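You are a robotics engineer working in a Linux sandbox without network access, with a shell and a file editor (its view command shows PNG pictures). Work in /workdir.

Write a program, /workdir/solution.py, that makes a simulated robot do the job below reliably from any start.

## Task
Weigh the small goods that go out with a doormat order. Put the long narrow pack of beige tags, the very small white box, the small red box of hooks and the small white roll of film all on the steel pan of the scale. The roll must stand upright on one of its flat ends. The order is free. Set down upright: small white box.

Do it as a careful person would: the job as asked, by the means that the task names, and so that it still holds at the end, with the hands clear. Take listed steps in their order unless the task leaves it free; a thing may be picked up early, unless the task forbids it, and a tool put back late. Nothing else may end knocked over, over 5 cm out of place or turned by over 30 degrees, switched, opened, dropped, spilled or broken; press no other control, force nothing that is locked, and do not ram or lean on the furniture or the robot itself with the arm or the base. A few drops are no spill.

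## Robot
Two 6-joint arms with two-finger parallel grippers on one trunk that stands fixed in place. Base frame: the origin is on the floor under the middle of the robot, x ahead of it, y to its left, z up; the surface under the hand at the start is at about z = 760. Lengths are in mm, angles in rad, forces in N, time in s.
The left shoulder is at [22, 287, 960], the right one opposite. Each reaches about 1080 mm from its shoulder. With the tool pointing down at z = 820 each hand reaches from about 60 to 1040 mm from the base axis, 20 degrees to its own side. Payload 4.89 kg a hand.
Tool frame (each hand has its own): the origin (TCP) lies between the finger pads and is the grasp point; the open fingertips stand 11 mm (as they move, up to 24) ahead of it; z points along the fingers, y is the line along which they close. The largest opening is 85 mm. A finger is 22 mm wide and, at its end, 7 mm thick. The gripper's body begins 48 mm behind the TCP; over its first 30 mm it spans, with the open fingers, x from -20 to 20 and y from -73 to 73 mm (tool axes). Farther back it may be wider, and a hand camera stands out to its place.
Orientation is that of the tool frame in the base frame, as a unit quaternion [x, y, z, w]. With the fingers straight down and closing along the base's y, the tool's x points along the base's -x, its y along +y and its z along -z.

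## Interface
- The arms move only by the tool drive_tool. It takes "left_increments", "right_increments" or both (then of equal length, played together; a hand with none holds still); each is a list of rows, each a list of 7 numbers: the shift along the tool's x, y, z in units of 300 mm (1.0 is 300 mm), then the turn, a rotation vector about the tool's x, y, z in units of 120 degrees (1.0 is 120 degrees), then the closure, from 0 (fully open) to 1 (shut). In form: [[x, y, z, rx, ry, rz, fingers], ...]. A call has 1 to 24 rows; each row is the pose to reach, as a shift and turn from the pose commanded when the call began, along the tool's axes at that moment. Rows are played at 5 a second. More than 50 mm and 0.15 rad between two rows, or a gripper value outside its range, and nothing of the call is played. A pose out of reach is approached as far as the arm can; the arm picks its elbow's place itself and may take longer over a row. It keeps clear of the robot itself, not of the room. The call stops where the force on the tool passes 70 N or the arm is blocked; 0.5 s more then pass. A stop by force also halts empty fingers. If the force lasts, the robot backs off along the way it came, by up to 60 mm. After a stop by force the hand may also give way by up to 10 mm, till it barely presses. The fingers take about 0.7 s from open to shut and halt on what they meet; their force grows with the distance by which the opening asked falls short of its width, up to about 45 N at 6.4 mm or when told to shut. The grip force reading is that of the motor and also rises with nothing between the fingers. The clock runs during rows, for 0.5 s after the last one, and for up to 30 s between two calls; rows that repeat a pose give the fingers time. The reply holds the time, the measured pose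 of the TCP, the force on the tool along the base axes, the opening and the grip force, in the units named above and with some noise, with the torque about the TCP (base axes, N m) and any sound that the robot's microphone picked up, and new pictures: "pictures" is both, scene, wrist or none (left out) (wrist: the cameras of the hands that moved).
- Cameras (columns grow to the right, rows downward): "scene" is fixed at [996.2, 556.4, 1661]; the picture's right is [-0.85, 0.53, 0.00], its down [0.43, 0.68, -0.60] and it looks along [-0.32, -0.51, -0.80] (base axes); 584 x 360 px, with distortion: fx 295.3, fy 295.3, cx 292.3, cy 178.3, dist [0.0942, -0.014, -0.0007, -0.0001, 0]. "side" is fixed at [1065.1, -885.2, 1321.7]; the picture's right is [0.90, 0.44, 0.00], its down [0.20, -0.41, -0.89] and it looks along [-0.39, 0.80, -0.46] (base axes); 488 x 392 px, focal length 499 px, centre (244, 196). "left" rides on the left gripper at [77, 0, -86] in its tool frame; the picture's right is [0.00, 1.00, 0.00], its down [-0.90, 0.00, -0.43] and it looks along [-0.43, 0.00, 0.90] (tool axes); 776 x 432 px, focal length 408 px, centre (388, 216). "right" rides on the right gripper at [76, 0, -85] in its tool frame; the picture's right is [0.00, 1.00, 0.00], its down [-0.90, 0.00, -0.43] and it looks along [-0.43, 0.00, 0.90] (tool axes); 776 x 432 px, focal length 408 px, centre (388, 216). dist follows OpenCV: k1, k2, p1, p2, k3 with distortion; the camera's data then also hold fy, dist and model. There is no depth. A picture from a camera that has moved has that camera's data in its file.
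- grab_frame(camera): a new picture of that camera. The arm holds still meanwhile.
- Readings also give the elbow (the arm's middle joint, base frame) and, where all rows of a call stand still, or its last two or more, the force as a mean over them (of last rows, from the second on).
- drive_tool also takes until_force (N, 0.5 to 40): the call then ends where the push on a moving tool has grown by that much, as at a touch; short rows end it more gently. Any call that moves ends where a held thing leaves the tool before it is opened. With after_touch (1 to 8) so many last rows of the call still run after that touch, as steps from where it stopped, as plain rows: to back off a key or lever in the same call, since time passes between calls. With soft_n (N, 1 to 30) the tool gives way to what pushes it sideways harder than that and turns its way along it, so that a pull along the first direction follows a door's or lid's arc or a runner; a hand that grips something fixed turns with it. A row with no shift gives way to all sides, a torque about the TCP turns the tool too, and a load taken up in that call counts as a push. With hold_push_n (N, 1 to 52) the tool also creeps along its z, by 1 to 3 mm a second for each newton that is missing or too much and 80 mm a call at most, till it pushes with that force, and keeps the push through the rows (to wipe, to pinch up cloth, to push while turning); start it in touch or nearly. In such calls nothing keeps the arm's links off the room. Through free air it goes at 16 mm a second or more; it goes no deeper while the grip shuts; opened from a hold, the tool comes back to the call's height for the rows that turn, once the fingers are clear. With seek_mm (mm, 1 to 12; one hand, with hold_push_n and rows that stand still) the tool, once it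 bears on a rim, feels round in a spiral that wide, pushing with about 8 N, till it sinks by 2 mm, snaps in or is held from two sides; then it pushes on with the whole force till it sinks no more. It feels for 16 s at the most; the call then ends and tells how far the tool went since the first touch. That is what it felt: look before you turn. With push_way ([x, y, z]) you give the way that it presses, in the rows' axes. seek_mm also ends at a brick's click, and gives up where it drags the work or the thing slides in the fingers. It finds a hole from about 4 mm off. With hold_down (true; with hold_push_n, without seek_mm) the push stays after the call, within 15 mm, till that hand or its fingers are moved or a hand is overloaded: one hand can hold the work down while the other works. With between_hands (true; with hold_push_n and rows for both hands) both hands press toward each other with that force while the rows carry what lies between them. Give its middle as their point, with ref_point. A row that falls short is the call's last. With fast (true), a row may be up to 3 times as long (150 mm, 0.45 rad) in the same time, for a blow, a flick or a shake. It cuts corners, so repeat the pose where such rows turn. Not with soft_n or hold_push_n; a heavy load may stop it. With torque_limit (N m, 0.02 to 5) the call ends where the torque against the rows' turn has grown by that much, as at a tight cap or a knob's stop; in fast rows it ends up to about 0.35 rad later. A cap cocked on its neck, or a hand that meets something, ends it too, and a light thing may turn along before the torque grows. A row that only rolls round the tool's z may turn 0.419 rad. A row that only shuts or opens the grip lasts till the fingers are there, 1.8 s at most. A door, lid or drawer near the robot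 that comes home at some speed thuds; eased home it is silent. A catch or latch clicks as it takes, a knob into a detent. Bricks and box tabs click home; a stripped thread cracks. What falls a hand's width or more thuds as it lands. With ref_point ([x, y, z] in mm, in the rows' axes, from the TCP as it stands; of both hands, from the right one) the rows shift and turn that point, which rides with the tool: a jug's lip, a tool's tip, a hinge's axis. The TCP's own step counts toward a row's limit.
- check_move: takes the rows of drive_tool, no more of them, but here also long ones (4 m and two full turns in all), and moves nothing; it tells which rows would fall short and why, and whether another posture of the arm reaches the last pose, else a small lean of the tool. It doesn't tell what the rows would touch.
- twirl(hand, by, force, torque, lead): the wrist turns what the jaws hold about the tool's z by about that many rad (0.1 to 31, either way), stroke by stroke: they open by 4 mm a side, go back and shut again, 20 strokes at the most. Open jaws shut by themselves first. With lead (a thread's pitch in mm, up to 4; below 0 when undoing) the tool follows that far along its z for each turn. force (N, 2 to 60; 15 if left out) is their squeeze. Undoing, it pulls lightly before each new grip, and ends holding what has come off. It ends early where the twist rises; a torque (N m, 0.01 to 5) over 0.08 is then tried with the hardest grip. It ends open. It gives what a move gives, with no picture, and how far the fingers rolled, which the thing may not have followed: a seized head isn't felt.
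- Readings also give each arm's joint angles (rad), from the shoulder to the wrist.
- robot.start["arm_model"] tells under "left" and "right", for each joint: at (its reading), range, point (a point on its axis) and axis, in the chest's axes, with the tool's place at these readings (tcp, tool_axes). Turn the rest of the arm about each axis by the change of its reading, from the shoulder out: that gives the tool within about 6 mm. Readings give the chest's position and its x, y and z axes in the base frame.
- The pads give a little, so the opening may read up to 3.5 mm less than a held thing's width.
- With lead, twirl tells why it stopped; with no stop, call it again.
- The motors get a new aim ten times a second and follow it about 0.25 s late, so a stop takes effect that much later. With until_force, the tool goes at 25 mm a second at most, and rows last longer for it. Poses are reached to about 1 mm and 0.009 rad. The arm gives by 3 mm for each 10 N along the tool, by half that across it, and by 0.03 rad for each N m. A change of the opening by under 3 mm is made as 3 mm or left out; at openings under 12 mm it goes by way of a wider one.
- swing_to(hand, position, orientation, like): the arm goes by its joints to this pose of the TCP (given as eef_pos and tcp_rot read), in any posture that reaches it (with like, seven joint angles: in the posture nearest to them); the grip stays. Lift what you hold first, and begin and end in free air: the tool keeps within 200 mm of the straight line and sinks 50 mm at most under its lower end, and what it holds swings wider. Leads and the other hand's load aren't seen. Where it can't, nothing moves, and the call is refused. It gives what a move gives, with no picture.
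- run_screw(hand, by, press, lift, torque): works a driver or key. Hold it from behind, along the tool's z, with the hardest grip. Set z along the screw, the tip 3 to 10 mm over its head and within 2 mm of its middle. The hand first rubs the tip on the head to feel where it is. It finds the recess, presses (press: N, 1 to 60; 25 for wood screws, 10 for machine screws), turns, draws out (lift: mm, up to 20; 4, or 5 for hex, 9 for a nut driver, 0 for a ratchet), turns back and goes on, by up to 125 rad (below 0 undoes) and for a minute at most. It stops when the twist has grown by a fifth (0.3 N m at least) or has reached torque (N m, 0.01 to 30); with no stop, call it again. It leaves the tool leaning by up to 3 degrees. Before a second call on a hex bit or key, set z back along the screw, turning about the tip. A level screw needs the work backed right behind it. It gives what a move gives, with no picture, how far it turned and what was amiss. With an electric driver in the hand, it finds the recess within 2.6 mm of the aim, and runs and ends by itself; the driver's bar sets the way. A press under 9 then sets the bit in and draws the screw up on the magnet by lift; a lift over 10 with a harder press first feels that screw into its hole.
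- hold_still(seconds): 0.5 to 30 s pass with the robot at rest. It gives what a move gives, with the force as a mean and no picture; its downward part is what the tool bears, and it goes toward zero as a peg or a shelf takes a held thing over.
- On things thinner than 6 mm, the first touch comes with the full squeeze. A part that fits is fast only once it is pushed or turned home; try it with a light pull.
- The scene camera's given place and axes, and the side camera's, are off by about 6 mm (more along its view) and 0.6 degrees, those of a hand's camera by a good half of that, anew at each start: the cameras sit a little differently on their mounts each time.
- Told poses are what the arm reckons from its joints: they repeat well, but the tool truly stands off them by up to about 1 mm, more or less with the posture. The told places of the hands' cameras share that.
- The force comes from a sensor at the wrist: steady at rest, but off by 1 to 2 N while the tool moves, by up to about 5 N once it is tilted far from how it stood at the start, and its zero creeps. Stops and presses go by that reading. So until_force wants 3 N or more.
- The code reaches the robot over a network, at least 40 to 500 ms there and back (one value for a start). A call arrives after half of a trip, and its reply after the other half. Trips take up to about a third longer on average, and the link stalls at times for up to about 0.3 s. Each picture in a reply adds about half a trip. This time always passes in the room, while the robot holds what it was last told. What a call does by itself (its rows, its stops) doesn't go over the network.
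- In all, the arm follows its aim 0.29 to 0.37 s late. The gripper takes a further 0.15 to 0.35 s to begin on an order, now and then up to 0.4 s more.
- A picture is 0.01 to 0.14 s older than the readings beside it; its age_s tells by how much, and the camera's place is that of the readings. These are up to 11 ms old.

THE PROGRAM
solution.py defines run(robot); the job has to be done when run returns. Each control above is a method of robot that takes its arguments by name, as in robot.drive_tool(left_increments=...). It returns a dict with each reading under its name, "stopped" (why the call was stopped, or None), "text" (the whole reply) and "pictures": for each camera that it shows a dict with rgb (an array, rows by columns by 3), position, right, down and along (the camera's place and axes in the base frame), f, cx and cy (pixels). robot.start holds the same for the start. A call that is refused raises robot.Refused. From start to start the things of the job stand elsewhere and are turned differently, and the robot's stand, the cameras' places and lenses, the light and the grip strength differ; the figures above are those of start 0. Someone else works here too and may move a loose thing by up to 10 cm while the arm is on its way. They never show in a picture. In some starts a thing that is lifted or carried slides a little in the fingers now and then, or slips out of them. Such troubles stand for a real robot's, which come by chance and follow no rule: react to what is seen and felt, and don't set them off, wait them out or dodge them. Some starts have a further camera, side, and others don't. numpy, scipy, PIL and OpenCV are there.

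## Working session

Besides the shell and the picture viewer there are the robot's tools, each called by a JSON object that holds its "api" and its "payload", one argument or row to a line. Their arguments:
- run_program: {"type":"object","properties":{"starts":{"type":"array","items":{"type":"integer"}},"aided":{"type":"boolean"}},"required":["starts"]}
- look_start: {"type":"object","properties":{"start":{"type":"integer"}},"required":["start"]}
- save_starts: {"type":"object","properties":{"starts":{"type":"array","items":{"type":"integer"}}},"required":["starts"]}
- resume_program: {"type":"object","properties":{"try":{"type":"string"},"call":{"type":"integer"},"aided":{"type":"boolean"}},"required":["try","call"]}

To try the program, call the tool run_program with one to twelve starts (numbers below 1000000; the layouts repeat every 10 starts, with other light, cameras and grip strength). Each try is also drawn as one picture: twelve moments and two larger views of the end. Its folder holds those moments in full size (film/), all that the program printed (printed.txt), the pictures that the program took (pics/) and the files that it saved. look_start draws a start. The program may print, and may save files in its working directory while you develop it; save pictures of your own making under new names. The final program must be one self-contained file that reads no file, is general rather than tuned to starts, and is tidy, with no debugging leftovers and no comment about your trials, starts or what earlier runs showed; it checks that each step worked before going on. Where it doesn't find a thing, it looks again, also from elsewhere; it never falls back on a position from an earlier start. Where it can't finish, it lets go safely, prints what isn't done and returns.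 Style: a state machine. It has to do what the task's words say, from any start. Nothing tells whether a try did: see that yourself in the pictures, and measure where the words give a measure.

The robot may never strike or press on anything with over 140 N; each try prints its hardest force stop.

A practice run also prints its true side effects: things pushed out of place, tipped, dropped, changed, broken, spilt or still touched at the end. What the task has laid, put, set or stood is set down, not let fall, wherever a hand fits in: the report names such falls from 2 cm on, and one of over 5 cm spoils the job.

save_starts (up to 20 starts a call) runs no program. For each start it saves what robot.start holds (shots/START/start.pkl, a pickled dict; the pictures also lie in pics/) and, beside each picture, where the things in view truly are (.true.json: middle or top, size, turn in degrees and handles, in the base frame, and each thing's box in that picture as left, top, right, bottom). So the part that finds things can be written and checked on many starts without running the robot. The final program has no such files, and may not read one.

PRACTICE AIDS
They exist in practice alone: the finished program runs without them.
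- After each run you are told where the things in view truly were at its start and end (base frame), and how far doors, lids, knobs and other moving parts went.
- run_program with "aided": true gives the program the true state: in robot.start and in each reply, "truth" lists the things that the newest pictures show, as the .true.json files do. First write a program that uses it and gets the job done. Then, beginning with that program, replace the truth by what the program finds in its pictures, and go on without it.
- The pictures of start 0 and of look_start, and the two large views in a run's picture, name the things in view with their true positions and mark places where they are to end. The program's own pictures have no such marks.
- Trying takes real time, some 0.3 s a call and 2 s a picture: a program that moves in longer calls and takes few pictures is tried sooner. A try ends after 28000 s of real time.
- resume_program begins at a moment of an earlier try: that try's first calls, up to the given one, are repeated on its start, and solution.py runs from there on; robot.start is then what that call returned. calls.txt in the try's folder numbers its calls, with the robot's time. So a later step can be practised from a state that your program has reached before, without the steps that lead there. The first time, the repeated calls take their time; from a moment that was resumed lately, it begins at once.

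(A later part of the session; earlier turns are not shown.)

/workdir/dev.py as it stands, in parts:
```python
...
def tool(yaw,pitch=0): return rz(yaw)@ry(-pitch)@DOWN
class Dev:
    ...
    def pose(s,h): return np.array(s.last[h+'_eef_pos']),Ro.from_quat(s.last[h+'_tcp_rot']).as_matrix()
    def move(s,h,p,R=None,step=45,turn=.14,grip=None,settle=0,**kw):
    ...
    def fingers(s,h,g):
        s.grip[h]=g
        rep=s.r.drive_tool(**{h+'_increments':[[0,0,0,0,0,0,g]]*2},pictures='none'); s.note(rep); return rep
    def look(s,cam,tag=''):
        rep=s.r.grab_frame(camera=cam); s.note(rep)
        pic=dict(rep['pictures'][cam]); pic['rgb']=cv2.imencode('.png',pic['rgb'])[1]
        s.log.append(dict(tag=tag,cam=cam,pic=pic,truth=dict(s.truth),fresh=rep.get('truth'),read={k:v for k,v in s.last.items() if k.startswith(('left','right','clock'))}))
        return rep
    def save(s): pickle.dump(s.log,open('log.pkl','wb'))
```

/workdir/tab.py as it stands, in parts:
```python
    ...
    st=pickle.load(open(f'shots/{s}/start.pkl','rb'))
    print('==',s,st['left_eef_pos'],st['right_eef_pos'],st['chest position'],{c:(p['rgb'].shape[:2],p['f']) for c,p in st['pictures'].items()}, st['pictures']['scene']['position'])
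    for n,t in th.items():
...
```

View /workdir/v/a.png

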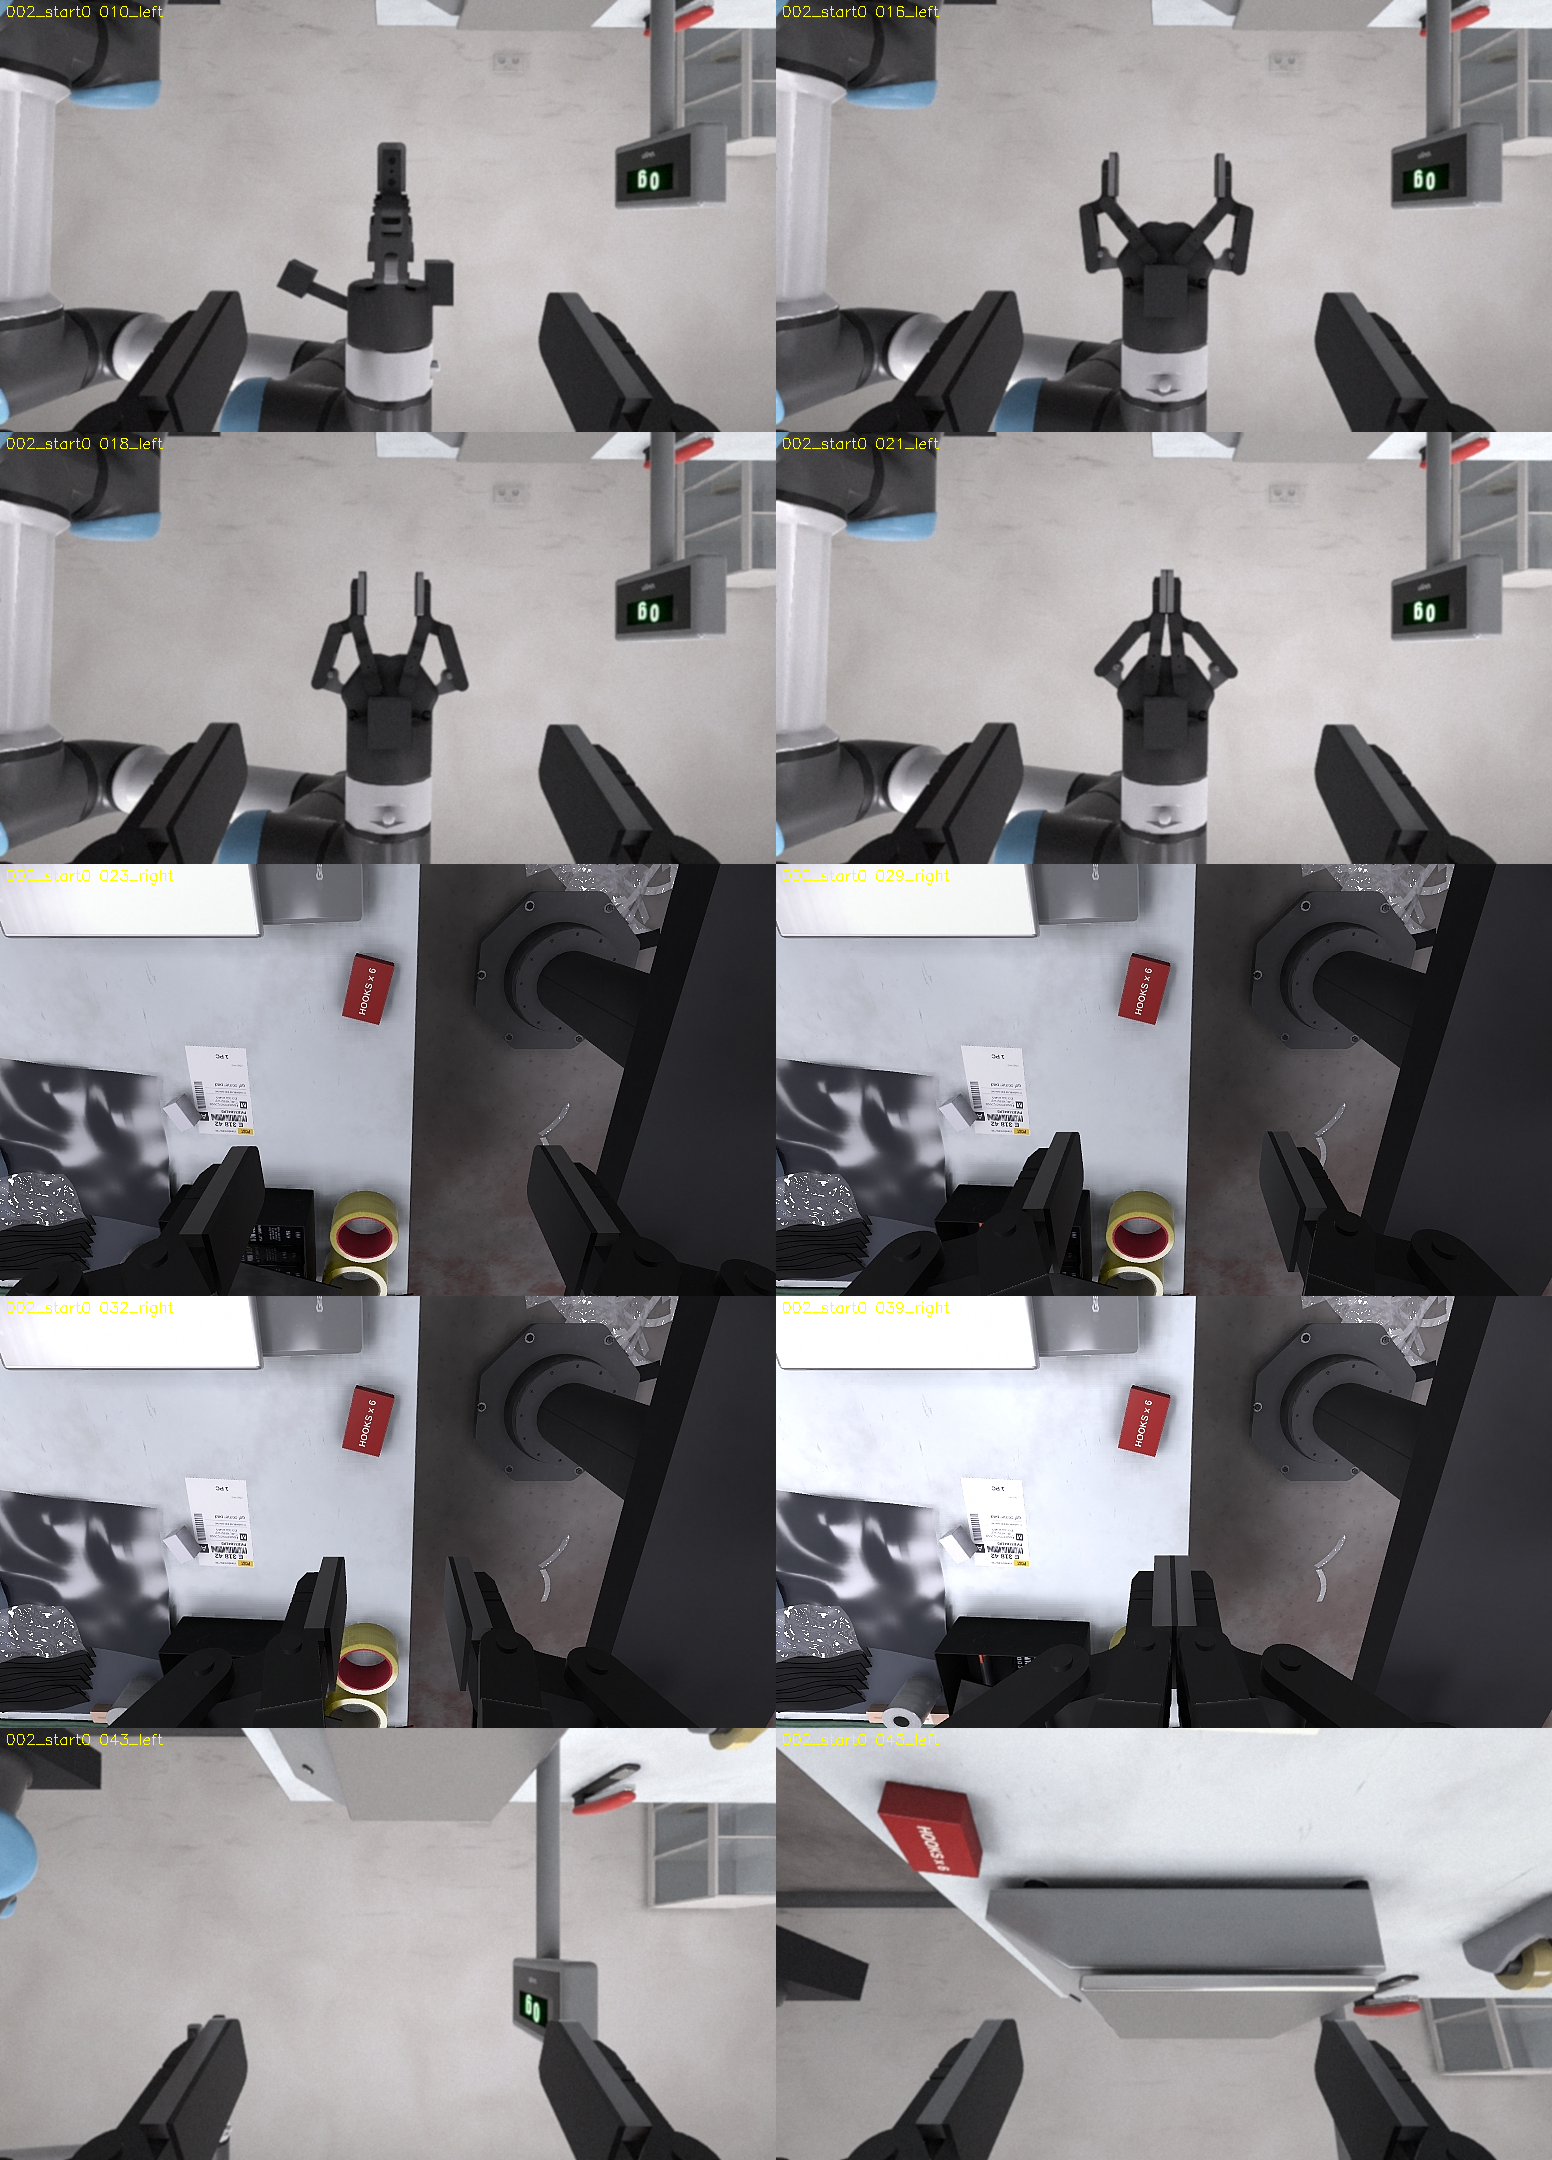

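```bash
cd /workdir; cat > geo.py <<'E'
import pickle,cv2,numpy as np
L=pickle.load(open('runs/002_start0/log.pkl','rb'))
def proj(p,P):
    d=P-np.array(p['position']); z=d@np.array(p['along'])
    return p['cx']+p['f']*(d@np.array(p['right']))/z, p['cy']+p['f']*(d@np.array(p['down']))/z
def rect(e,y,x0,x1,z0,z1,s,ox,oz,g=20):
    p=e['pic'];im=cv2.imdecode(p['rgb'],1)[:,:,::-1].copy()
    im=(255*(im/255.)**.6).astype(np.uint8)
    X,Z=np.meshgrid(np.arange(x0,x1,1/s),np.arange(z1,z0,-1/s))
    u,v=proj(p,np.dstack([X+ox,X*0+y,Z+oz]))
    o=cv2.remap(im,(u-.5).astype('f4'),(v-.5).astype('f4'),cv2.INTER_CUBIC)
    ov=o.copy()
    for x in range(x0,x1,g):
        cv2.line(ov,(int((x-x0)*s),0),(int((x-x0)*s),9999),(0,200,0),1); cv2.putText(o,str(x),(int((x-x0)*s),10),0,.33,(0,0,255),1)
    for z in range(z0,z1,g):
        cv2.line(ov,(0,int((z1-z)*s)),(9999,int((z1-z)*s)),(0,200,0),1); cv2.putText(o,str(z),(0,int((z1-z)*s)),0,.33,(0,0,255),1)
    return cv2.addWeighted(o,.75,ov,.25,0)
out=[]
for e in L[:4]:
    t=e['read']['right_eef_pos']
    out.append(rect(e,t[1],-100,100,-40,160,2.2,t[0],t[2]))
a=np.hstack(out)
b=rect(L[-1],-192,-220,200,740,900,2,710,0)
c=rect(L[-2],-240,40,220,1000,1220,1.45,710,0)
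M=np.zeros((a.shape[0]+330,a.shape[1],3),np.uint8);M[:a.shape[0]]=a;M[a.shape[0]:a.shape[0]+b.shape[0],:b.shape[1]]=b;M[a.shape[0]:a.shape[0]+c.shape[0],900:900+c.shape[1]]=c
c=rect(L[0],-240,40,220,1000,1220,1.45,710,0);M[a.shape[0]:a.shape[0]+c.shape[0],1200:1200+c.shape[1]]=c
cv2.imwrite('v/a.png',M)
E
python3 geo.py
```

```text
(no output)
```

View /workdir/v/a.png

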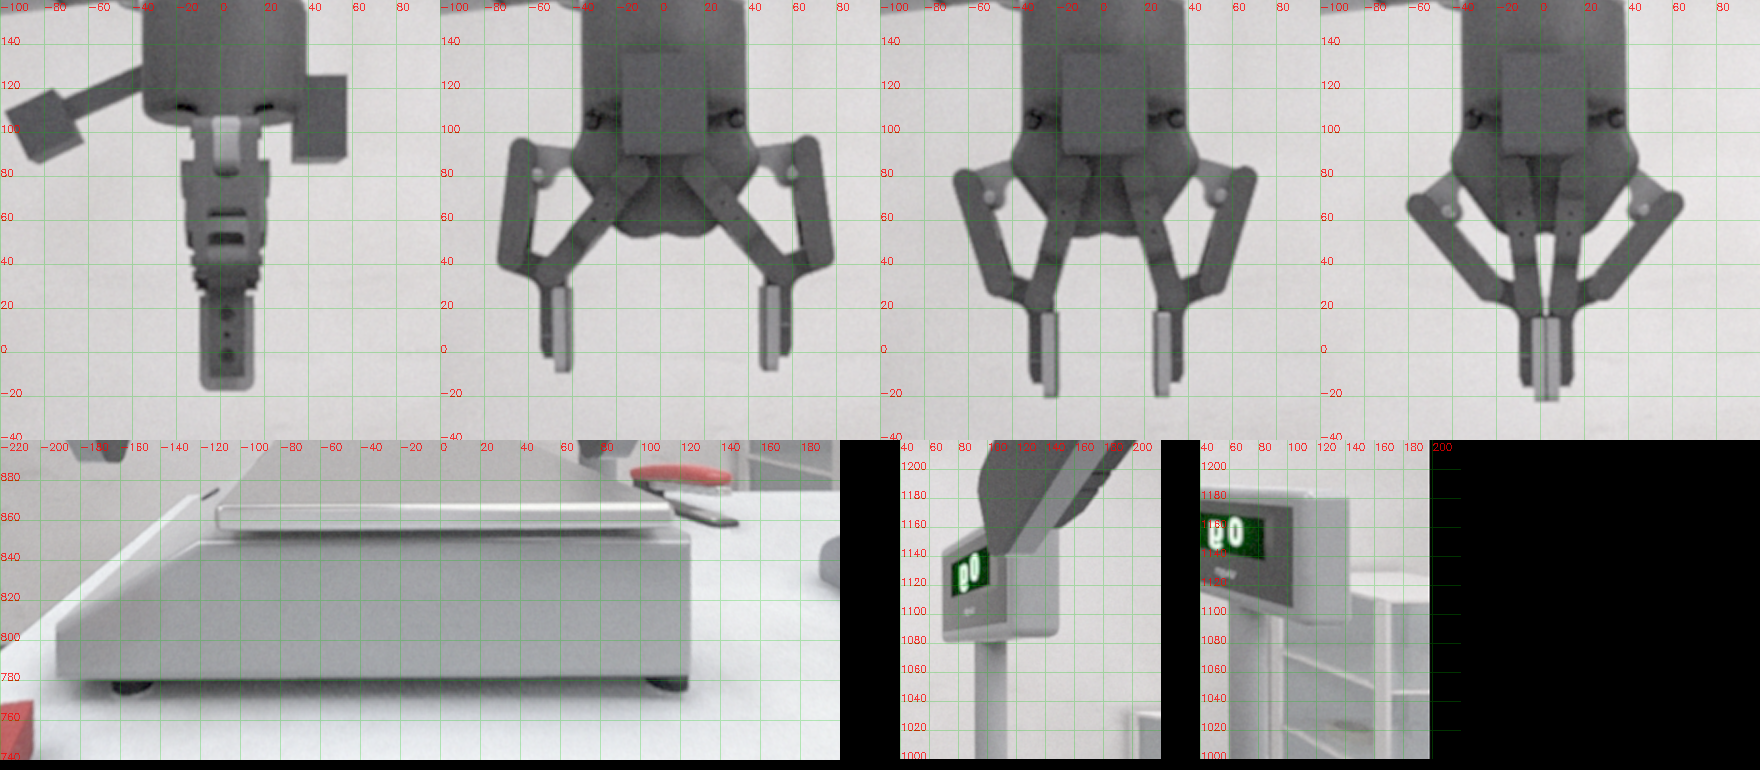

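```bash
cd /workdir; cat > solution.py <<'E'
import sys; sys.path.insert(0,'/workdir')
from dev import *
NAMES={'red':'red box of hooks','white':'small white box','roll':'white film roll','tags':'pack of kraft tags'}
W={'red':45,'white':21,'roll':57,'tags':26}; H={'red':24,'white':26,'roll':62,'tags':16}
def tip(g): return 24-56.9+np.sqrt(57.15**2-(g/2-5.2)**2)
def wrap(a,per=np.pi): return (a+per/2)%per-per/2
PARK={'left':[400,500,1150],'right':[380,-480,1200]}
def run(robot):
    d=Dev(robot)
    try: job(d)
    finally: d.save()
def T(d,k): 
    t=d.truth[NAMES[k]]; return t
def show(d,k,tag):
    t=T(d,k); print('  ',tag,k,t['centre'],t['yaw'],t['tilt'],'t=%.1f'%d.last['clock'])
def gyaw(d,k):
    t=T(d,k); y=np.radians(t['yaw'])
    if k=='roll': return 0.
    return wrap(y if k=='red' else y+np.pi/2)
def pick(d,h,k):
    for n in range(3):
        c=np.array(T(d,k)['centre']); yaw=gyaw(d,k); show(d,k,'go')
        d.move(h,[c[0],c[1],1000],tool(yaw),grip=0); d.look(h,'far '+k); show(d,k,'far')
        for m in range(3):
            c=np.array(T(d,k)['centre']); yaw=gyaw(d,k)
            d.move(h,[c[0],c[1],c[2]+115],tool(yaw)); d.look(h,'near '+k); show(d,k,'near')
            if np.linalg.norm(c-T(d,k)['centre'])<3: break
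        if T(d,k)['tilt']>20: print('TIPPED'); return None
        foot=T(d,k)['foot_top_z'][0]
        z=foot+tip(W[k])+(3 if k!='roll' else 22)
        d.fingers(h,1-min(85,W[k]+24)/85)
        d.move(h,[c[0],c[1],z+45]); d.look(h,'low '+k); show(d,k,'low')
        r=d.move(h,[c[0],c[1],z],step=5,until_force=8); d.look(h,'at '+k); show(d,k,'at')
        if r['stopped'] or np.linalg.norm(c-T(d,k)['centre'])>5:
            d.move(h,[c[0],c[1],1000]); continue
        r=d.fingers(h,1); print('gap',r[h+'_finger_gap'],r[h+'_finger_force'],r[h+'_force']); d.look(h,'shut '+k); show(d,k,'shut')
        r=d.move(h,[c[0],c[1],z+130],step=20); d.look(h,'up '+k); show(d,k,'up'); print('gap',r[h+'_finger_gap'],r[h+'_force'])
        if r['stopped']: print(r['text'])
        if d.last[h+'_finger_gap']>W[k]-6: return z-foot
        d.move(h,[c[0],c[1],1000],grip=0); d.look(h,'lost '+k); show(d,k,'lost')
def place(d,h,k,xy,top,yaw,off):
    r=d.move(h,[xy[0],xy[1],d.pose(h)[0][2]],tool(yaw),step=30); d.look(h,'over '+k); show(d,k,'over'); print('   tcp',d.pose(h)[0],d.last[h+'_finger_gap'])
    if r['stopped']: print(r['text'])
    if d.last[h+'_finger_gap']<W[k]-6:
        d.move(h,d.pose(h)[0]*[1,1,0]+[0,0,1000],grip=0); d.look(h,'lost '+k); show(d,k,'lost'); return False
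    r=d.move(h,[xy[0],xy[1],top+off+18],step=20)
    r=d.move(h,[xy[0],xy[1],top+off-6],step=1.5,until_force=4); print('touch',d.pose(h)[0][2]-top-off,r[h+'_force'])
    d.fingers(h,1-min(85,W[k]+22)/85); d.look(h,'let '+k)
    d.move(h,[xy[0],xy[1],top+off+110],step=25); d.fingers(h,0); d.look(h,'left '+k); show(d,k,'placed')
    return True
def park(d,h):
    p=d.pose(h)[0]; d.move(h,[p[0],p[1],max(p[2],1020)],grip=0); d.move(h,PARK[h],tool(0))
def job(d):
    for h in ('left','right'):
        p,_=d.pose(h); d.move(h,[p[0],p[1],1180])
    d.move('right',[480,-380,1200],tool(0)); d.look('right','survey')
    d.move('left',[430,200,1120],tool(0)); d.look('left','survey')
    d.move('left',[700,270,1100],tool(0)); d.look('left','survey')
    park(d,'left')
    d.move('right',[420,-100,1100],tool(0)); d.look('right','survey')
    d.move('right',[600,-60,1100],tool(0)); d.look('right','survey')
    pan=np.array(d.truth['parcel scale pan']['top'])
    slots={'red':(-50,-95),'white':(10,-55),'roll':(-40,10),'tags':(0,110)}
    for k in ('red','white','roll','tags'):
        for n in range(3):
            c=np.array(T(d,k)['centre'])
            if np.hypot(c[0]-60,c[1]+420)>870:
                park(d,'right'); off=pick(d,'left',k)
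                ok=off and place(d,'left',k,pan[:2]+[-140,330],760,0,off); park(d,'left')
                if not ok: continue
            off=pick(d,'right',k)
            if off and place(d,'right',k,pan[:2]+slots[k],865,0,off): break
    d.move('right',[pan[0]-80,pan[1],1100],tool(0)); d.look('right','final')
    d.move('right',[pan[0]-120,pan[1]+130,1080],tool(-.6)); d.look('right','final')
    park(d,'right')
E
```

```text
(no output)
```

{"api": "run_program", "payload": {
  "starts": [0,1,3],
  "aided": true
}}

```text
start 0: the program ran to its end; ended at 258 s after 170 calls; force stops 0; side effects: none; picture: runs/003_start0/film.png
truly, at the start (base frame, mm): white film roll middle [878.0, 315.0, 792.0], turned -90.0 degrees; parcel scale pan top [710.0, -350.0, 865.0], turned -90.0 degrees; pack of kraft tags middle [892.0, 367.0, 769.0], turned -93.0 degrees; small white box middle [755.0, 38.0, 773.0], turned 24.0 degrees; red box of hooks middle [507.0, -125.0, 772.0], turned -105.0 degrees; parcel scale middle [690.0, -350.0, 970.0], turned -90.0 degrees; parcel scale tare button middle [546.0, -410.0, 824.0], slid to -0.0 (shut 0.0, open 2.0); amber parcel tape middle [518.0, 229.0, 782.0], turned -90.0 degrees; black divider board middle [672.0, 297.0, 835.0], turned -112.0 degrees; mat grip pack middle [663.0, 201.0, 776.0], turned -93.0 degrees; mat grip pack middle [661.0, 246.0, 776.0], turned -93.0 degrees; yellow parcel tape middle [536.0, 334.0, 784.0], turned -90.0 degrees; mat grip pack middle [669.0, 245.0, 768.0], turned -93.0 degrees; black grip box middle [697.0, 267.0, 797.0], turned -93.0 degrees; mat grip pack middle [671.0, 290.0, 776.0], turned -93.0 degrees; mat grip pack middle [670.0, 334.0, 776.0], turned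 -93.0 degrees
truly, at the end (base frame, mm): white film roll middle [670.0, -340.0, 896.0], turned -84.0 degrees; parcel scale pan top [710.0, -350.0, 865.0], turned -90.0 degrees; pack of kraft tags middle [710.0, -240.0, 873.0], turned -90.0 degrees; small white box middle [722.0, -405.0, 878.0], turned 90.0 degrees; red box of hooks middle [660.0, -446.0, 877.0], turned -180.0 degrees; parcel scale tare button middle [546.0, -410.0, 824.0], slid to -0.0 (shut 0.0, open 2.0); yellow parcel tape middle [536.0, 334.0, 784.0], turned -90.0 degrees; white ballpoint pen middle [583.0, 391.0, 766.0], turned -93.0 degrees
truly, parts that move: parcel scale tare button slides from 0 (shut) to 2 (open) mm: -0 at the start, -0 to -0 on the way, -0 at the end; stapler arm turns from 0 (shut) to 9 (open) degrees: -0 at the start, -0 to -0 on the way, -0 at the end
16.0, 791.0] -84.0 0 t=151.7
gap 57.5 44.2 [-0.1, 0.0, 0.9]
   shut roll [571.0, -16.0, 791.0] -84.0 0 t=154.7
   up roll [570.0, -16.0, 920.0] -84.0 0 t=157.4
gap 57.5 [0.2, -0.2, -1.8]
   over roll [670.0, -340.0, 921.0] -84.0 0 t=161.2
   tcp [ 670.  -339.9  931.2] 57.5
STOP right stopped in row 16 (right hand): the force on the tool changed by as much as was asked; the commanded pose now lies on the row's line, as far along as the tool got [ 670.3 -339.9  906.7] 57.5
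touch 0.41539978116156817 [0.8, -0.6, 1.1]
   placed roll [670.0, -340.0, 896.0] -84.0 0 t=172.5
   go tags [892.0, 367.0, 769.0] -93.0 1 t=176.7
   far tags [892.0, 367.0, 769.0] -93.0 1 t=180.2
   near tags [892.0, 367.0, 769.0] -93.0 1 t=182.2
   low tags [892.0, 367.0, 769.0] -93.0 1 t=185.8
   at tags [892.0, 367.0, 769.0] -93.0 1 t=189.0
gap 25.5 45.2 [0.1, 0.2, 0.2]
   shut tags [892.0, 367.0, 769.0] -93.0 1 t=191.8
   up tags [892.0, 367.0, 898.0] -93.0 1 t=194.6
gap 25.5 [0.0, 0.1, -0.6]
   over tags [570.0, -20.0, 898.0] -90.0 1 t=199.4
   tcp [569.8 -19.7 917.2] 25.5
STOP left stopped in row 15 (left hand): the force on the tool changed by as much as was asked; the commanded pose now lies on the row's line, as far along as the tool got [570.9 -20.3 787.4] 25.5
touch 0.6847856137592316 [0.2, 0.4, 1.4]
   placed tags [571.0, -20.0, 768.0] -90.0 0 t=212.0
short left [ 400.  500. 1150.] [ 402.2  501.9 1147.4] clock: 217.6
left_eef_pos: [402.2, 501.9, 1147.4]
left_tcp_rot: [0.004, 1.0, -0.003, 0.002]
left_force: [-0.2, 0.1, -0.1]
left_wrist_torque: [0.01, -0.05, -0.01]
left_finger_gap: 85.1
left_finger_force: 0.0
left_joint angles: [-0.63, -0.4, 0.0, 1.873, 1.475, 1.566, -0.637]
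left_elbow: [-70.0, 317.1,
   go tags [571.0, -20.0, 768.0] -90.0 0 t=217.6
   far tags [571.0, -20.0, 768.0] -90.0 0 t=221.0
   near tags [571.0, -20.0, 768.0] -90.0 0 t=223.0
   low tags [571.0, -20.0, 768.0] -90.0 0 t=226.7
   at tags [571.0, -20.0, 768.0] -90.0 0 t=229.9
gap 25.5 45.2 [-0.1, -0.5, 0.5]
   shut tags [571.0, -19.0, 768.0] -90.0 0 t=232.5
   up tags [571.0, -20.0, 897.0] -90.0 0 t=235.2
gap 25.5 [0.1, -0.1, -0.6]
   over tags [710.0, -240.0, 895.0] -90.0 0 t=238.4
   tcp [ 710.1 -239.4  917.1] 25.5
STOP right stopped in row 13 (right hand): the force on the tool changed by as much as was asked; the commanded pose now lies on the row's line, as far along as the tool got [ 709.9 -239.8  895. ] 25.5
touch 3.2847856137592544 [0.0, -1.0, 0.8]
   placed tags [710.0, -240.0, 873.0] -90.0 0 t=249.6

start 1: the program ran to its end; ended at 223 s after 160 calls; force stops 0; side effects: none; picture: runs/003_start1/film.png
truly, at the start (base frame, mm): white film roll middle [892.0, 198.0, 792.0], turned -176.0 degrees; parcel scale pan top [710.0, -450.0, 865.0], turned -90.0 degrees; pack of kraft tags middle [892.0, 268.0, 769.0], turned -92.0 degrees; small white box middle [756.0, -28.0, 773.0], turned -27.0 degrees; red box of hooks middle [589.0, -213.0, 772.0], turned 135.0 degrees; parcel scale tare button middle [546.0, -510.0, 824.0], slid to -0.0 (shut 0.0, open 2.0); black divider board middle [672.0, 197.0, 835.0], turned -111.0 degrees; amber parcel tape middle [518.0, 129.0, 782.0], turned -90.0 degrees; yellow parcel tape middle [536.0, 234.0, 784.0], turned -90.0 degrees; parcel scale middle [690.0, -450.0, 970.0], turned -90.0 degrees; mat grip pack middle [661.0, 146.0, 776.0], turned -93.0 degrees; mat grip pack middle [671.0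, 190.0, 776.0], turned -93.0 degrees; mat grip pack middle [663.0, 101.0, 776.0], turned -93.0 degrees; black grip box middle [697.0, 167.0, 797.0], turned -93.0 degrees; mat grip pack middle [669.0, 145.0, 768.0], turned -93.0 degrees; mat grip pack middle [659.0, 101.0, 768.0], turned -93.0 degrees
truly, at the end (base frame, mm): white film roll middle [671.0, -441.0, 896.0], turned -177.0 degrees; parcel scale pan top [710.0, -450.0, 865.0], turned -90.0 degrees; pack of kraft tags middle [711.0, -340.0, 873.0], turned -90.0 degrees; small white box middle [721.0, -505.0, 878.0], turned -90.0 degrees; red box of hooks middle [660.0, -545.0, 877.0], turned 180.0 degrees; parcel scale tare button middle [546.0, -510.0, 824.0], slid to -0.0 (shut 0.0, open 2.0)
truly, parts that move: parcel scale tare button slides from 0 (shut) to 2 (open) mm: -0 at the start, -0 to -0 on the way, -0 at the end; stapler arm turns from 0 (shut) to 9 (open) degrees: -0 at the start, -0 to -0 on the way, -0 at the end
7.3
touch 0.9153997811615682 [0.4, -0.3, 1.2]
   placed roll [570.0, -120.0, 791.0] -177.0 0 t=112.4
   go roll [570.0, -120.0, 791.0] -177.0 0 t=117.8
   far roll [570.0, -120.0, 791.0] -177.0 0 t=120.8
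   near roll [570.0, -120.0, 791.0] -177.0 0 t=122.5
   low roll [570.0, -120.0, 791.0] -177.0 0 t=125.7
   at roll [570.0, -120.0, 791.0] -177.0 0 t=128.7
gap 57.3 41.7 [-0.8, 0.2, 0.3]
   shut roll [570.0, -119.0, 791.0] -177.0 0 t=131.3
   up roll [571.0, -121.0, 920.0] -177.0 0 t=133.7
gap 57.3 [-0.5, 0.0, -1.6]
   over roll [669.0, -441.0, 919.0] -177.0 0 t=137.3
   tcp [ 668.8 -440.3  929.8] 57.3
STOP right stopped in row 16 (right hand): the force on the tool changed by as much as was asked; the commanded pose now lies on the row's line, as far along as the tool got [ 670.4 -440.1  906.6] 57.3
touch 0.31539978116154543 [-0.4, 0.1, 0.5]
   placed roll [671.0, -441.0, 896.0] -177.0 0 t=147.4
   go tags [892.0, 268.0, 769.0] -93.0 1 t=151.1
   far tags [892.0, 268.0, 769.0] -93.0 1 t=154.6
   near tags [892.0, 268.0, 769.0] -93.0 1 t=156.3
   low tags [892.0, 268.0, 769.0] -93.0 1 t=159.4
   at tags [892.0, 268.0, 769.0] -93.0 1 t=162.2
gap 25.6 41.7 [0.7, 0.0, 0.3]
   shut tags [892.0, 268.0, 769.0] -93.0 1 t=164.2
   up tags [893.0, 268.0, 897.0] -93.0 1 t=166.6
gap 25.6 [0.6, 0.0, -1.2]
   over tags [570.0, -120.0, 897.0] -90.0 1 t=171.0
   tcp [ 569.3 -120.1  916.6] 25.6
STOP left stopped in row 15 (left hand): the force on the tool changed by as much as was asked; the commanded pose now lies on the row's line, as far along as the tool got [ 570.3 -119.6  788.2] 25.6
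touch 1.4847856137592998 [0.3, -0.1, 1.0]
   placed tags [571.0, -119.0, 768.0] -90.0 0 t=182.1
   go tags [571.0, -119.0, 768.0] -90.0 0 t=187.4
   far tags [571.0, -119.0, 768.0] -90.0 0 t=190.6
   near tags [571.0, -119.0, 768.0] -90.0 0 t=192.2
   low tags [571.0, -119.0, 768.0] -90.0 0 t=195.4
   at tags [571.0, -119.0, 768.0] -90.0 0 t=198.3
gap 25.6 41.7 [0.2, -0.1, 0.3]
   shut tags [571.0, -119.0, 768.0] -90.0 0 t=200.4
   up tags [571.0, -119.0, 898.0] -90.0 0 t=202.7
gap 25.6 [0.1, -0.5, -0.7]
   over tags [710.0, -341.0, 898.0] -90.0 0 t=205.6
   tcp [ 710.1 -340.9  917. ] 25.6
STOP right stopped in row 15 (right hand): the force on the tool changed by as much as was asked; the commanded pose now lies on the row's line, as far along as the tool got [ 710.6 -339.8  891.5] 25.6
touch -0.21521438624074563 [-0.3, -0.1, 0.3]
   placed tags [711.0, -340.0, 873.0] -90.0 0 t=215.8

start 3: the program ran to its end; ended at 277 s after 160 calls; force stops 0; side effects: none; picture: runs/003_start3/film.png
truly, at the start (base frame, mm): white film roll middle [828.0, 315.0, 792.0], turned -90.0 degrees; parcel scale pan top [660.0, -350.0, 865.0], turned -90.0 degrees; pack of kraft tags middle [842.0, 367.0, 769.0], turned -93.0 degrees; small white box middle [475.0, 55.0, 773.0], turned -89.0 degrees; red box of hooks middle [509.0, -119.0, 772.0], turned 90.0 degrees; black divider board middle [622.0, 297.0, 835.0], turned -112.0 degrees; black grip box middle [647.0, 267.0, 797.0], turned -93.0 degrees; mat grip pack middle [613.0, 201.0, 776.0], turned -93.0 degrees; mat grip pack middle [611.0, 246.0, 776.0], turned -93.0 degrees; orange crayon marker middle [709.0, 256.0, 774.0], turned 177.0 degrees; mat grip pack middle [621.0, 290.0, 776.0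], turned -93.0 degrees; mat grip pack middle [619.0, 245.0, 768.0], turned -93.0 degrees; parcel scale middle [640.0, -350.0, 970.0], turned -90.0 degrees; parcel scale tare button middle [496.0, -410.0, 824.0], slid to -0.0 (shut 0.0, open 2.0); mat grip pack middle [617.0, 290.0, 768.0], turned -93.0 degrees; mat grip pack middle [620.0, 334.0, 776.0], turned -93.0 degrees
truly, at the end (base frame, mm): white film roll middle [620.0, -339.0, 896.0], turned -88.0 degrees; parcel scale pan top [660.0, -350.0, 865.0], turned -90.0 degrees; pack of kraft tags middle [660.0, -240.0, 873.0], turned -90.0 degrees; small white box middle [670.0, -405.0, 878.0], turned -90.0 degrees; red box of hooks middle [610.0, -444.0, 877.0], turned 180.0 degrees; parcel scale tare button middle [496.0, -410.0, 824.0], slid to -0.0 (shut 0.0, open 2.0); yellow parcel tape middle [486.0, 334.0, 784.0], turned -90.0 degrees; white ballpoint pen middle [533.0, 391.0, 766.0], turned -93.0 degrees; black divider board middle [622.0, 297.0, 835.0], turned -112.0 degrees
truly, parts that move: parcel scale tare button slides from 0 (shut) to 2 (open) mm: -0 at the start, -0 to -0 on the way, -0 at the end; top drawer unit drawer slides from 0 (shut) to 455 (open) mm: 0 at the start, 0 to 0 on the way, 0 at the end; stapler arm turns from 0 (shut) to 9 (open) degrees: -0 at the start, -0 to -0 on the way, -0 at the end
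 tool got [519.8 -20.  804. ] 58.0
touch 2.7153997811615227 [-0.5, 0.1, 0.5]
   placed roll [520.0, -20.0, 791.0] -88.0 0 t=140.5
   go roll [520.0, -20.0, 791.0] -88.0 0 t=146.4
   far roll [520.0, -20.0, 791.0] -88.0 0 t=149.8
   near roll [520.0, -20.0, 791.0] -88.0 0 t=152.1
   low roll [520.0, -20.0, 791.0] -88.0 0 t=156.3
   at roll [520.0, -20.0, 791.0] -88.0 0 t=159.8
gap 58.0 23.5 [-0.3, 0.2, -0.5]
   shut roll [520.0, -19.0, 791.0] -88.0 0 t=163.1
   up roll [519.0, -20.0, 919.0] -88.0 0 t=166.2
gap 58.0 [-0.1, -0.4, -1.6]
   over roll [619.0, -339.0, 919.0] -88.0 0 t=170.2
   tcp [ 619.5 -340.1  930.7] 58.0
STOP right stopped in row 14 (right hand): the force on the tool changed by as much as was asked; the commanded pose now lies on the row's line, as far along as the tool got [ 620.4 -339.8  907.3] 58.0
touch 1.0153997811614772 [-0.3, -0.7, 0.0]
   placed roll [620.0, -339.0, 896.0] -88.0 0 t=182.2
   go tags [842.0, 367.0, 769.0] -93.0 1 t=186.8
   far tags [842.0, 367.0, 769.0] -93.0 1 t=190.3
   near tags [842.0, 367.0, 769.0] -93.0 1 t=192.6
   low tags [842.0, 367.0, 769.0] -93.0 1 t=196.8
   at tags [842.0, 367.0, 769.0] -93.0 1 t=200.3
gap 25.7 23.8 [-0.4, 0.1, 0.5]
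   shut tags [842.0, 367.0, 769.0] -93.0 1 t=203.0
   up tags [842.0, 368.0, 898.0] -93.0 1 t=206.1
gap 25.7 [-0.7, 0.1, -1.3]
   over tags [519.0, -19.0, 895.0] -90.0 0 t=211.6
   tcp [518.6 -19.  918.3] 25.7
STOP left stopped in row 12 (left hand): the force on the tool changed by as much as was asked; the commanded pose now lies on the row's line, as far along as the tool got [520.3 -19.9 792.7] 25.7
touch 5.9847856137593 [-1.2, 0.3, 0.4]
   placed tags [521.0, -20.0, 768.0] -90.0 0 t=224.8
   go tags [521.0, -20.0, 768.0] -90.0 0 t=230.7
   far tags [521.0, -20.0, 768.0] -90.0 0 t=234.4
   near tags [521.0, -20.0, 768.0] -90.0 0 t=236.7
   low tags [521.0, -20.0, 768.0] -90.0 0 t=240.8
   at tags [521.0, -20.0, 768.0] -90.0 0 t=244.8
gap 25.7 23.9 [-0.7, -0.3, 0.7]
   shut tags [521.0, -20.0, 768.0] -90.0 0 t=247.7
   up tags [520.0, -20.0, 899.0] -90.0 0 t=250.7
gap 25.7 [-0.8, -0.5, -0.5]
   over tags [660.0, -239.0, 899.0] -90.0 0 t=254.2
   tcp [ 660.3 -239.6  917.4] 25.7
STOP right stopped in row 15 (right hand): the force on the tool changed by as much as was asked; the commanded pose now lies on the row's line, as far along as the tool got [ 660.7 -240.4  891. ] 25.7
touch -0.7152143862407456 [-0.4, -0.4, 0.0]
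   placed tags [660.0, -240.0, 873.0] -90.0 0 t=266.6
```

```bash
cd /workdir; grep -h -E "gap|STOP|lost|TIP|short" runs/003_start3/printed.txt | cut -c1-90 | head -30; ls runs/003_start3/pics/*.png | wc -l; cat > lsheet.py <<'E'
import sys,cv2,pickle,re,numpy as np
out=sys.argv[1]; cols=int(sys.argv[2]); sc=float(sys.argv[3]); pat=sys.argv[4]
ims=[]
for r in sys.argv[5:]:
  for i,e in enumerate(pickle.load(open(f'{r}/log.pkl','rb'))):
    if not re.search(pat,f"{i}:{e['tag']}"): continue
    im=cv2.imdecode(e['pic']['rgb'],1)[:,:,::-1].copy(); im=cv2.resize(im,None,fx=sc,fy=sc,interpolation=cv2.INTER_AREA if sc<1 else cv2.INTER_CUBIC)
    cv2.putText(im,f"{r.split('start')[-1]} {i} {e['cam'][0]} {e['tag']}",(5,16),0,0.5,(0,120,255),1); ims.append(im)
h=max(i.shape[0] for i in ims);w=max(i.shape[1] for i in ims)
rows=(len(ims)+cols-1)//cols
M=np.zeros((rows*h,cols*w,3),np.uint8)
for k,i in enumerate(ims): M[k//cols*h:k//cols*h+i.shape[0],k%cols*w:k%cols*w+i.shape[1]]=i
cv2.imwrite(out,M)
E
python3 lsheet.py v/a.png 4 0.62 'survey|white|final|(far|near|at|up) (roll|tags)' runs/003_start3
```

```text
gap 44.3 24.2 [0.0, -0.3, 0.5]
gap 44.3 [-0.2, -0.1, -0.5]
STOP right stopped in row 16 (right hand): the force on the tool changed by as much as was
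gap 20.8 23.1 [-0.4, 0.4, 0.5]
gap 20.8 [-0.9, 0.5, -0.3]
STOP right stopped in row 16 (right hand): the force on the tool changed by as much as was
gap 58.0 23.7 [-0.9, -0.2, -0.4]
gap 58.0 [-0.7, -0.3, -2.6]
STOP left stopped in row 13 (left hand): the force on the tool changed by as much as was a
gap 58.0 23.5 [-0.3, 0.2, -0.5]
gap 58.0 [-0.1, -0.4, -1.6]
STOP right stopped in row 14 (right hand): the force on the tool changed by as much as was
gap 25.7 23.8 [-0.4, 0.1, 0.5]
gap 25.7 [-0.7, 0.1, -1.3]
STOP left stopped in row 12 (left hand): the force on the tool changed by as much as was a
gap 25.7 23.9 [-0.7, -0.3, 0.7]
gap 25.7 [-0.8, -0.5, -0.5]
STOP right stopped in row 15 (right hand): the force on the tool changed by as much as was
65
```

View /workdir/v/a.png

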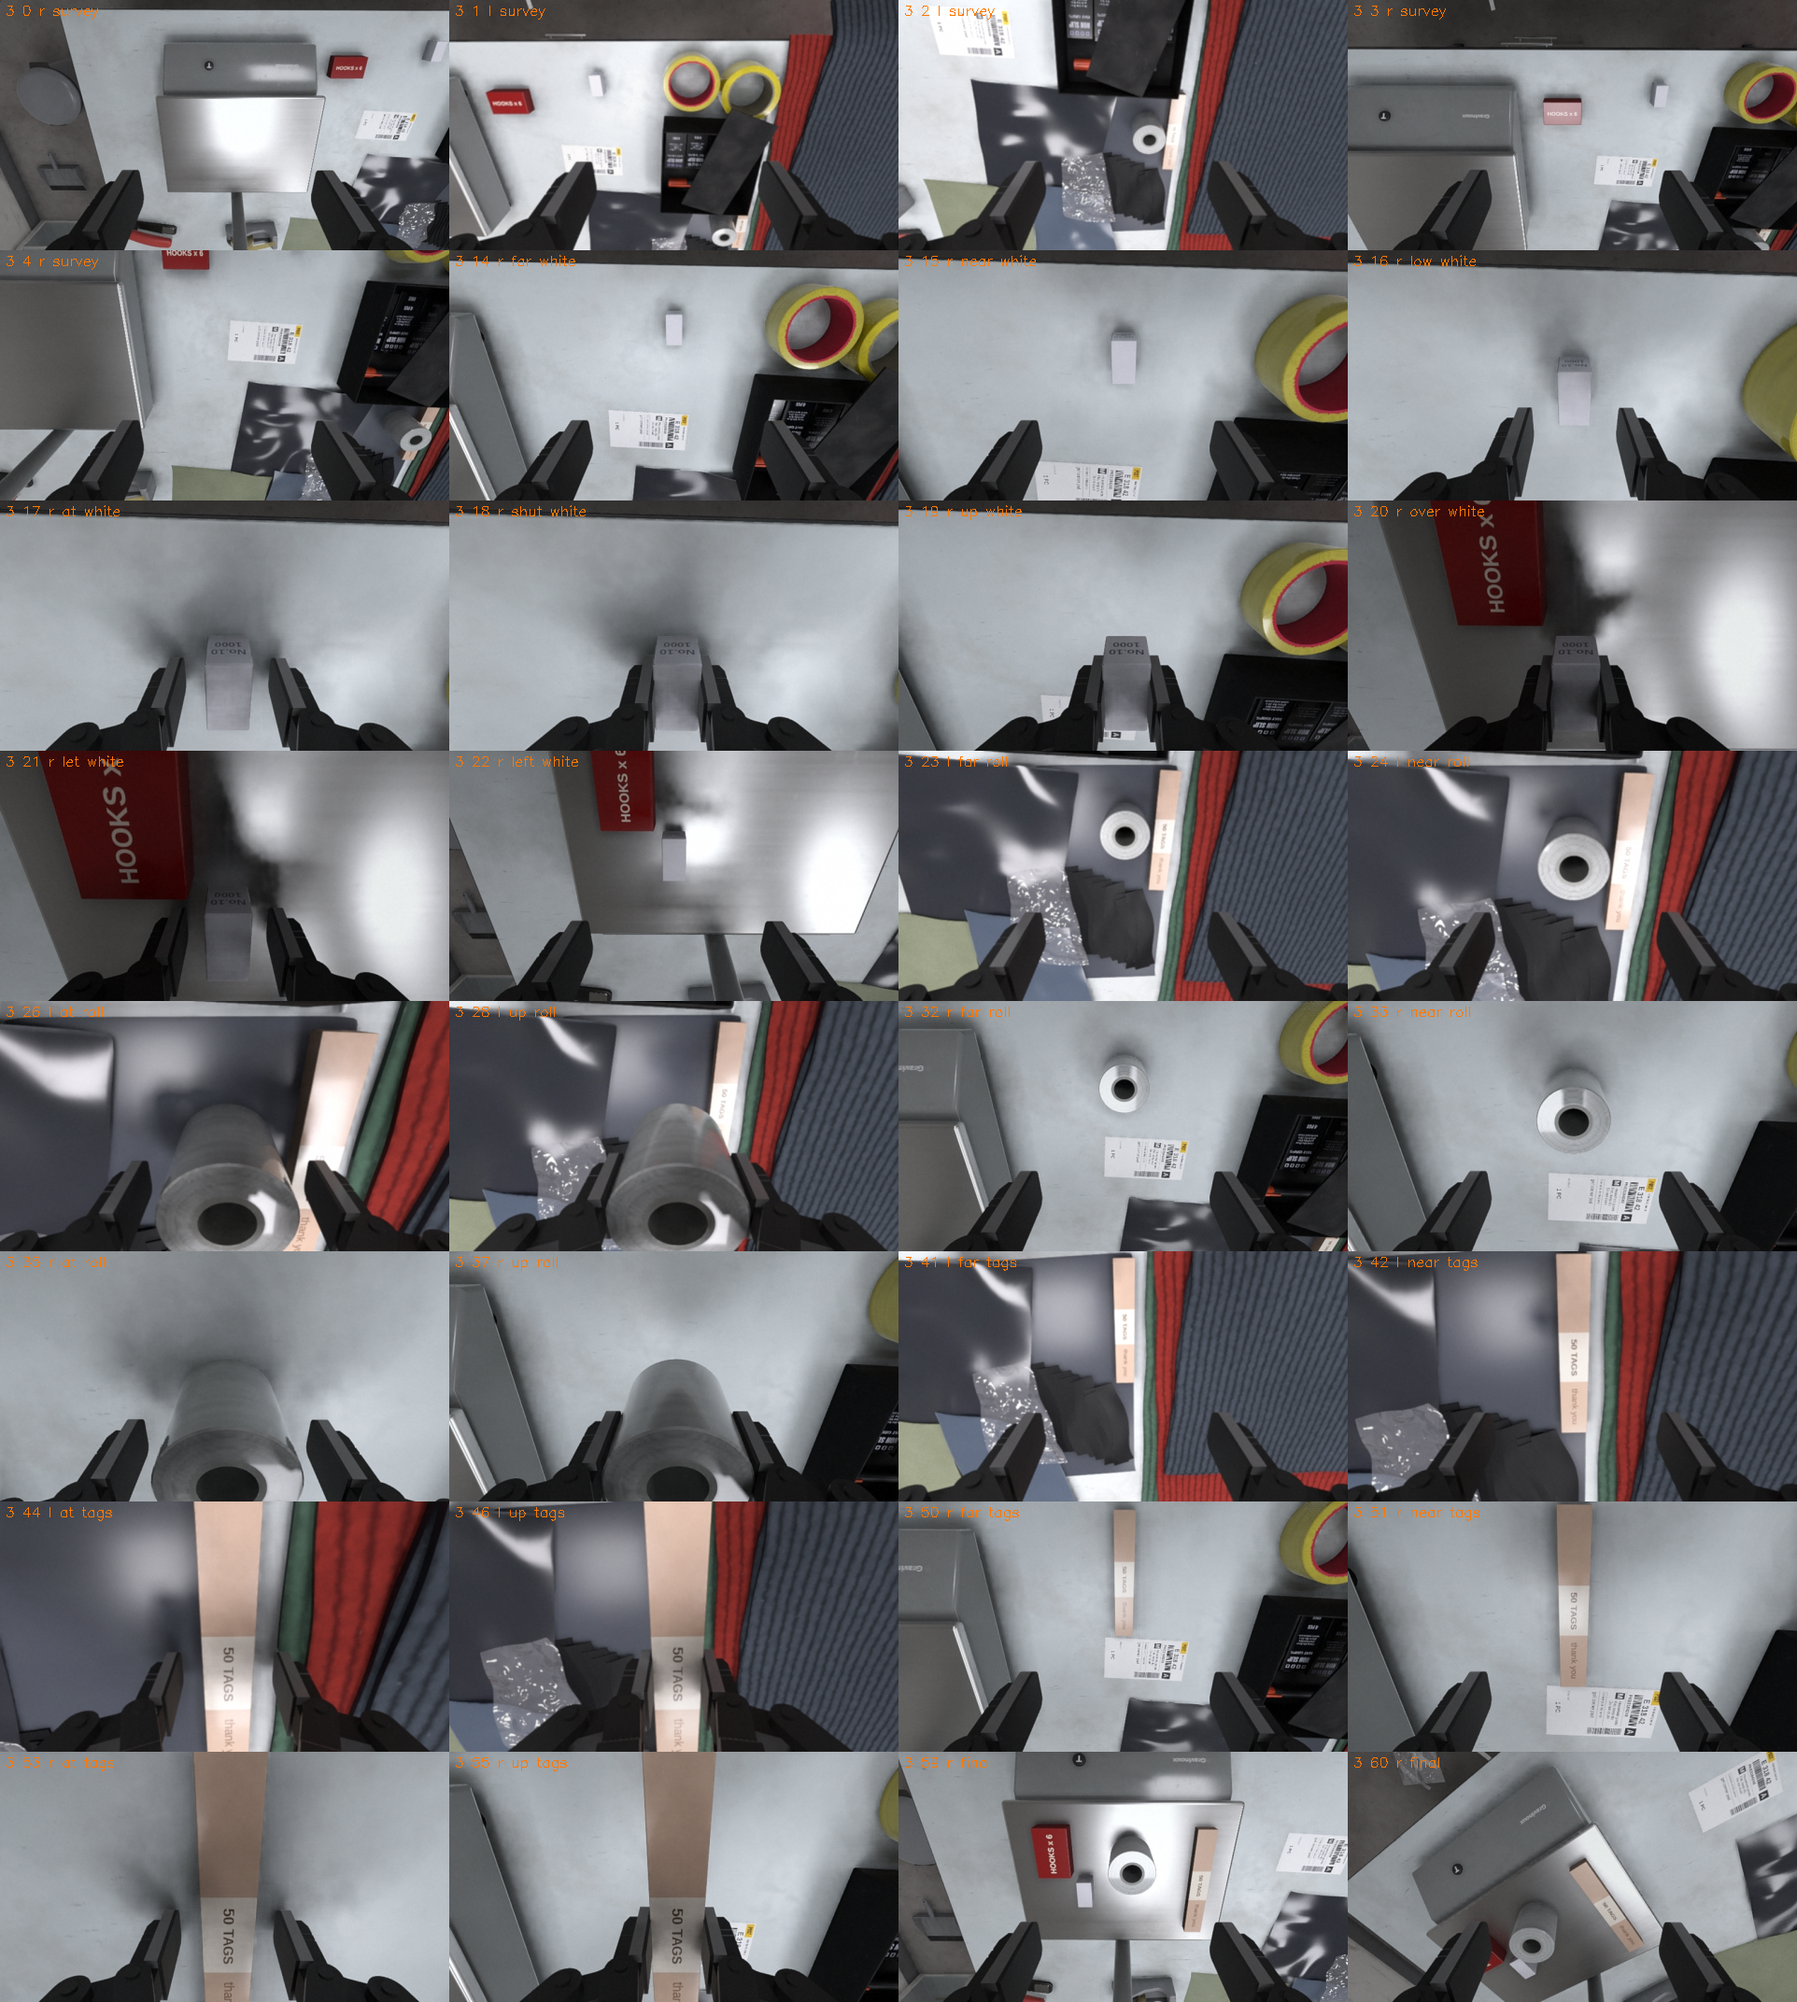

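```bash
cd /workdir; cat >> dev.py <<'E'
import builtins
def print(*a,**k):
    with open('dbg.txt','a') as f: builtins.print(*a,**k,file=f)
E
sed -i "s/; d.look(h,'shut '+k); show(d,k,'shut')//; s/; d.look(h,'let '+k)//; s/; d.look(h,'up '+k); show(d,k,'up')/; show(d,k,'up')/" solution.py; cp solution.py explore1.py
```

```text
(no output)
```

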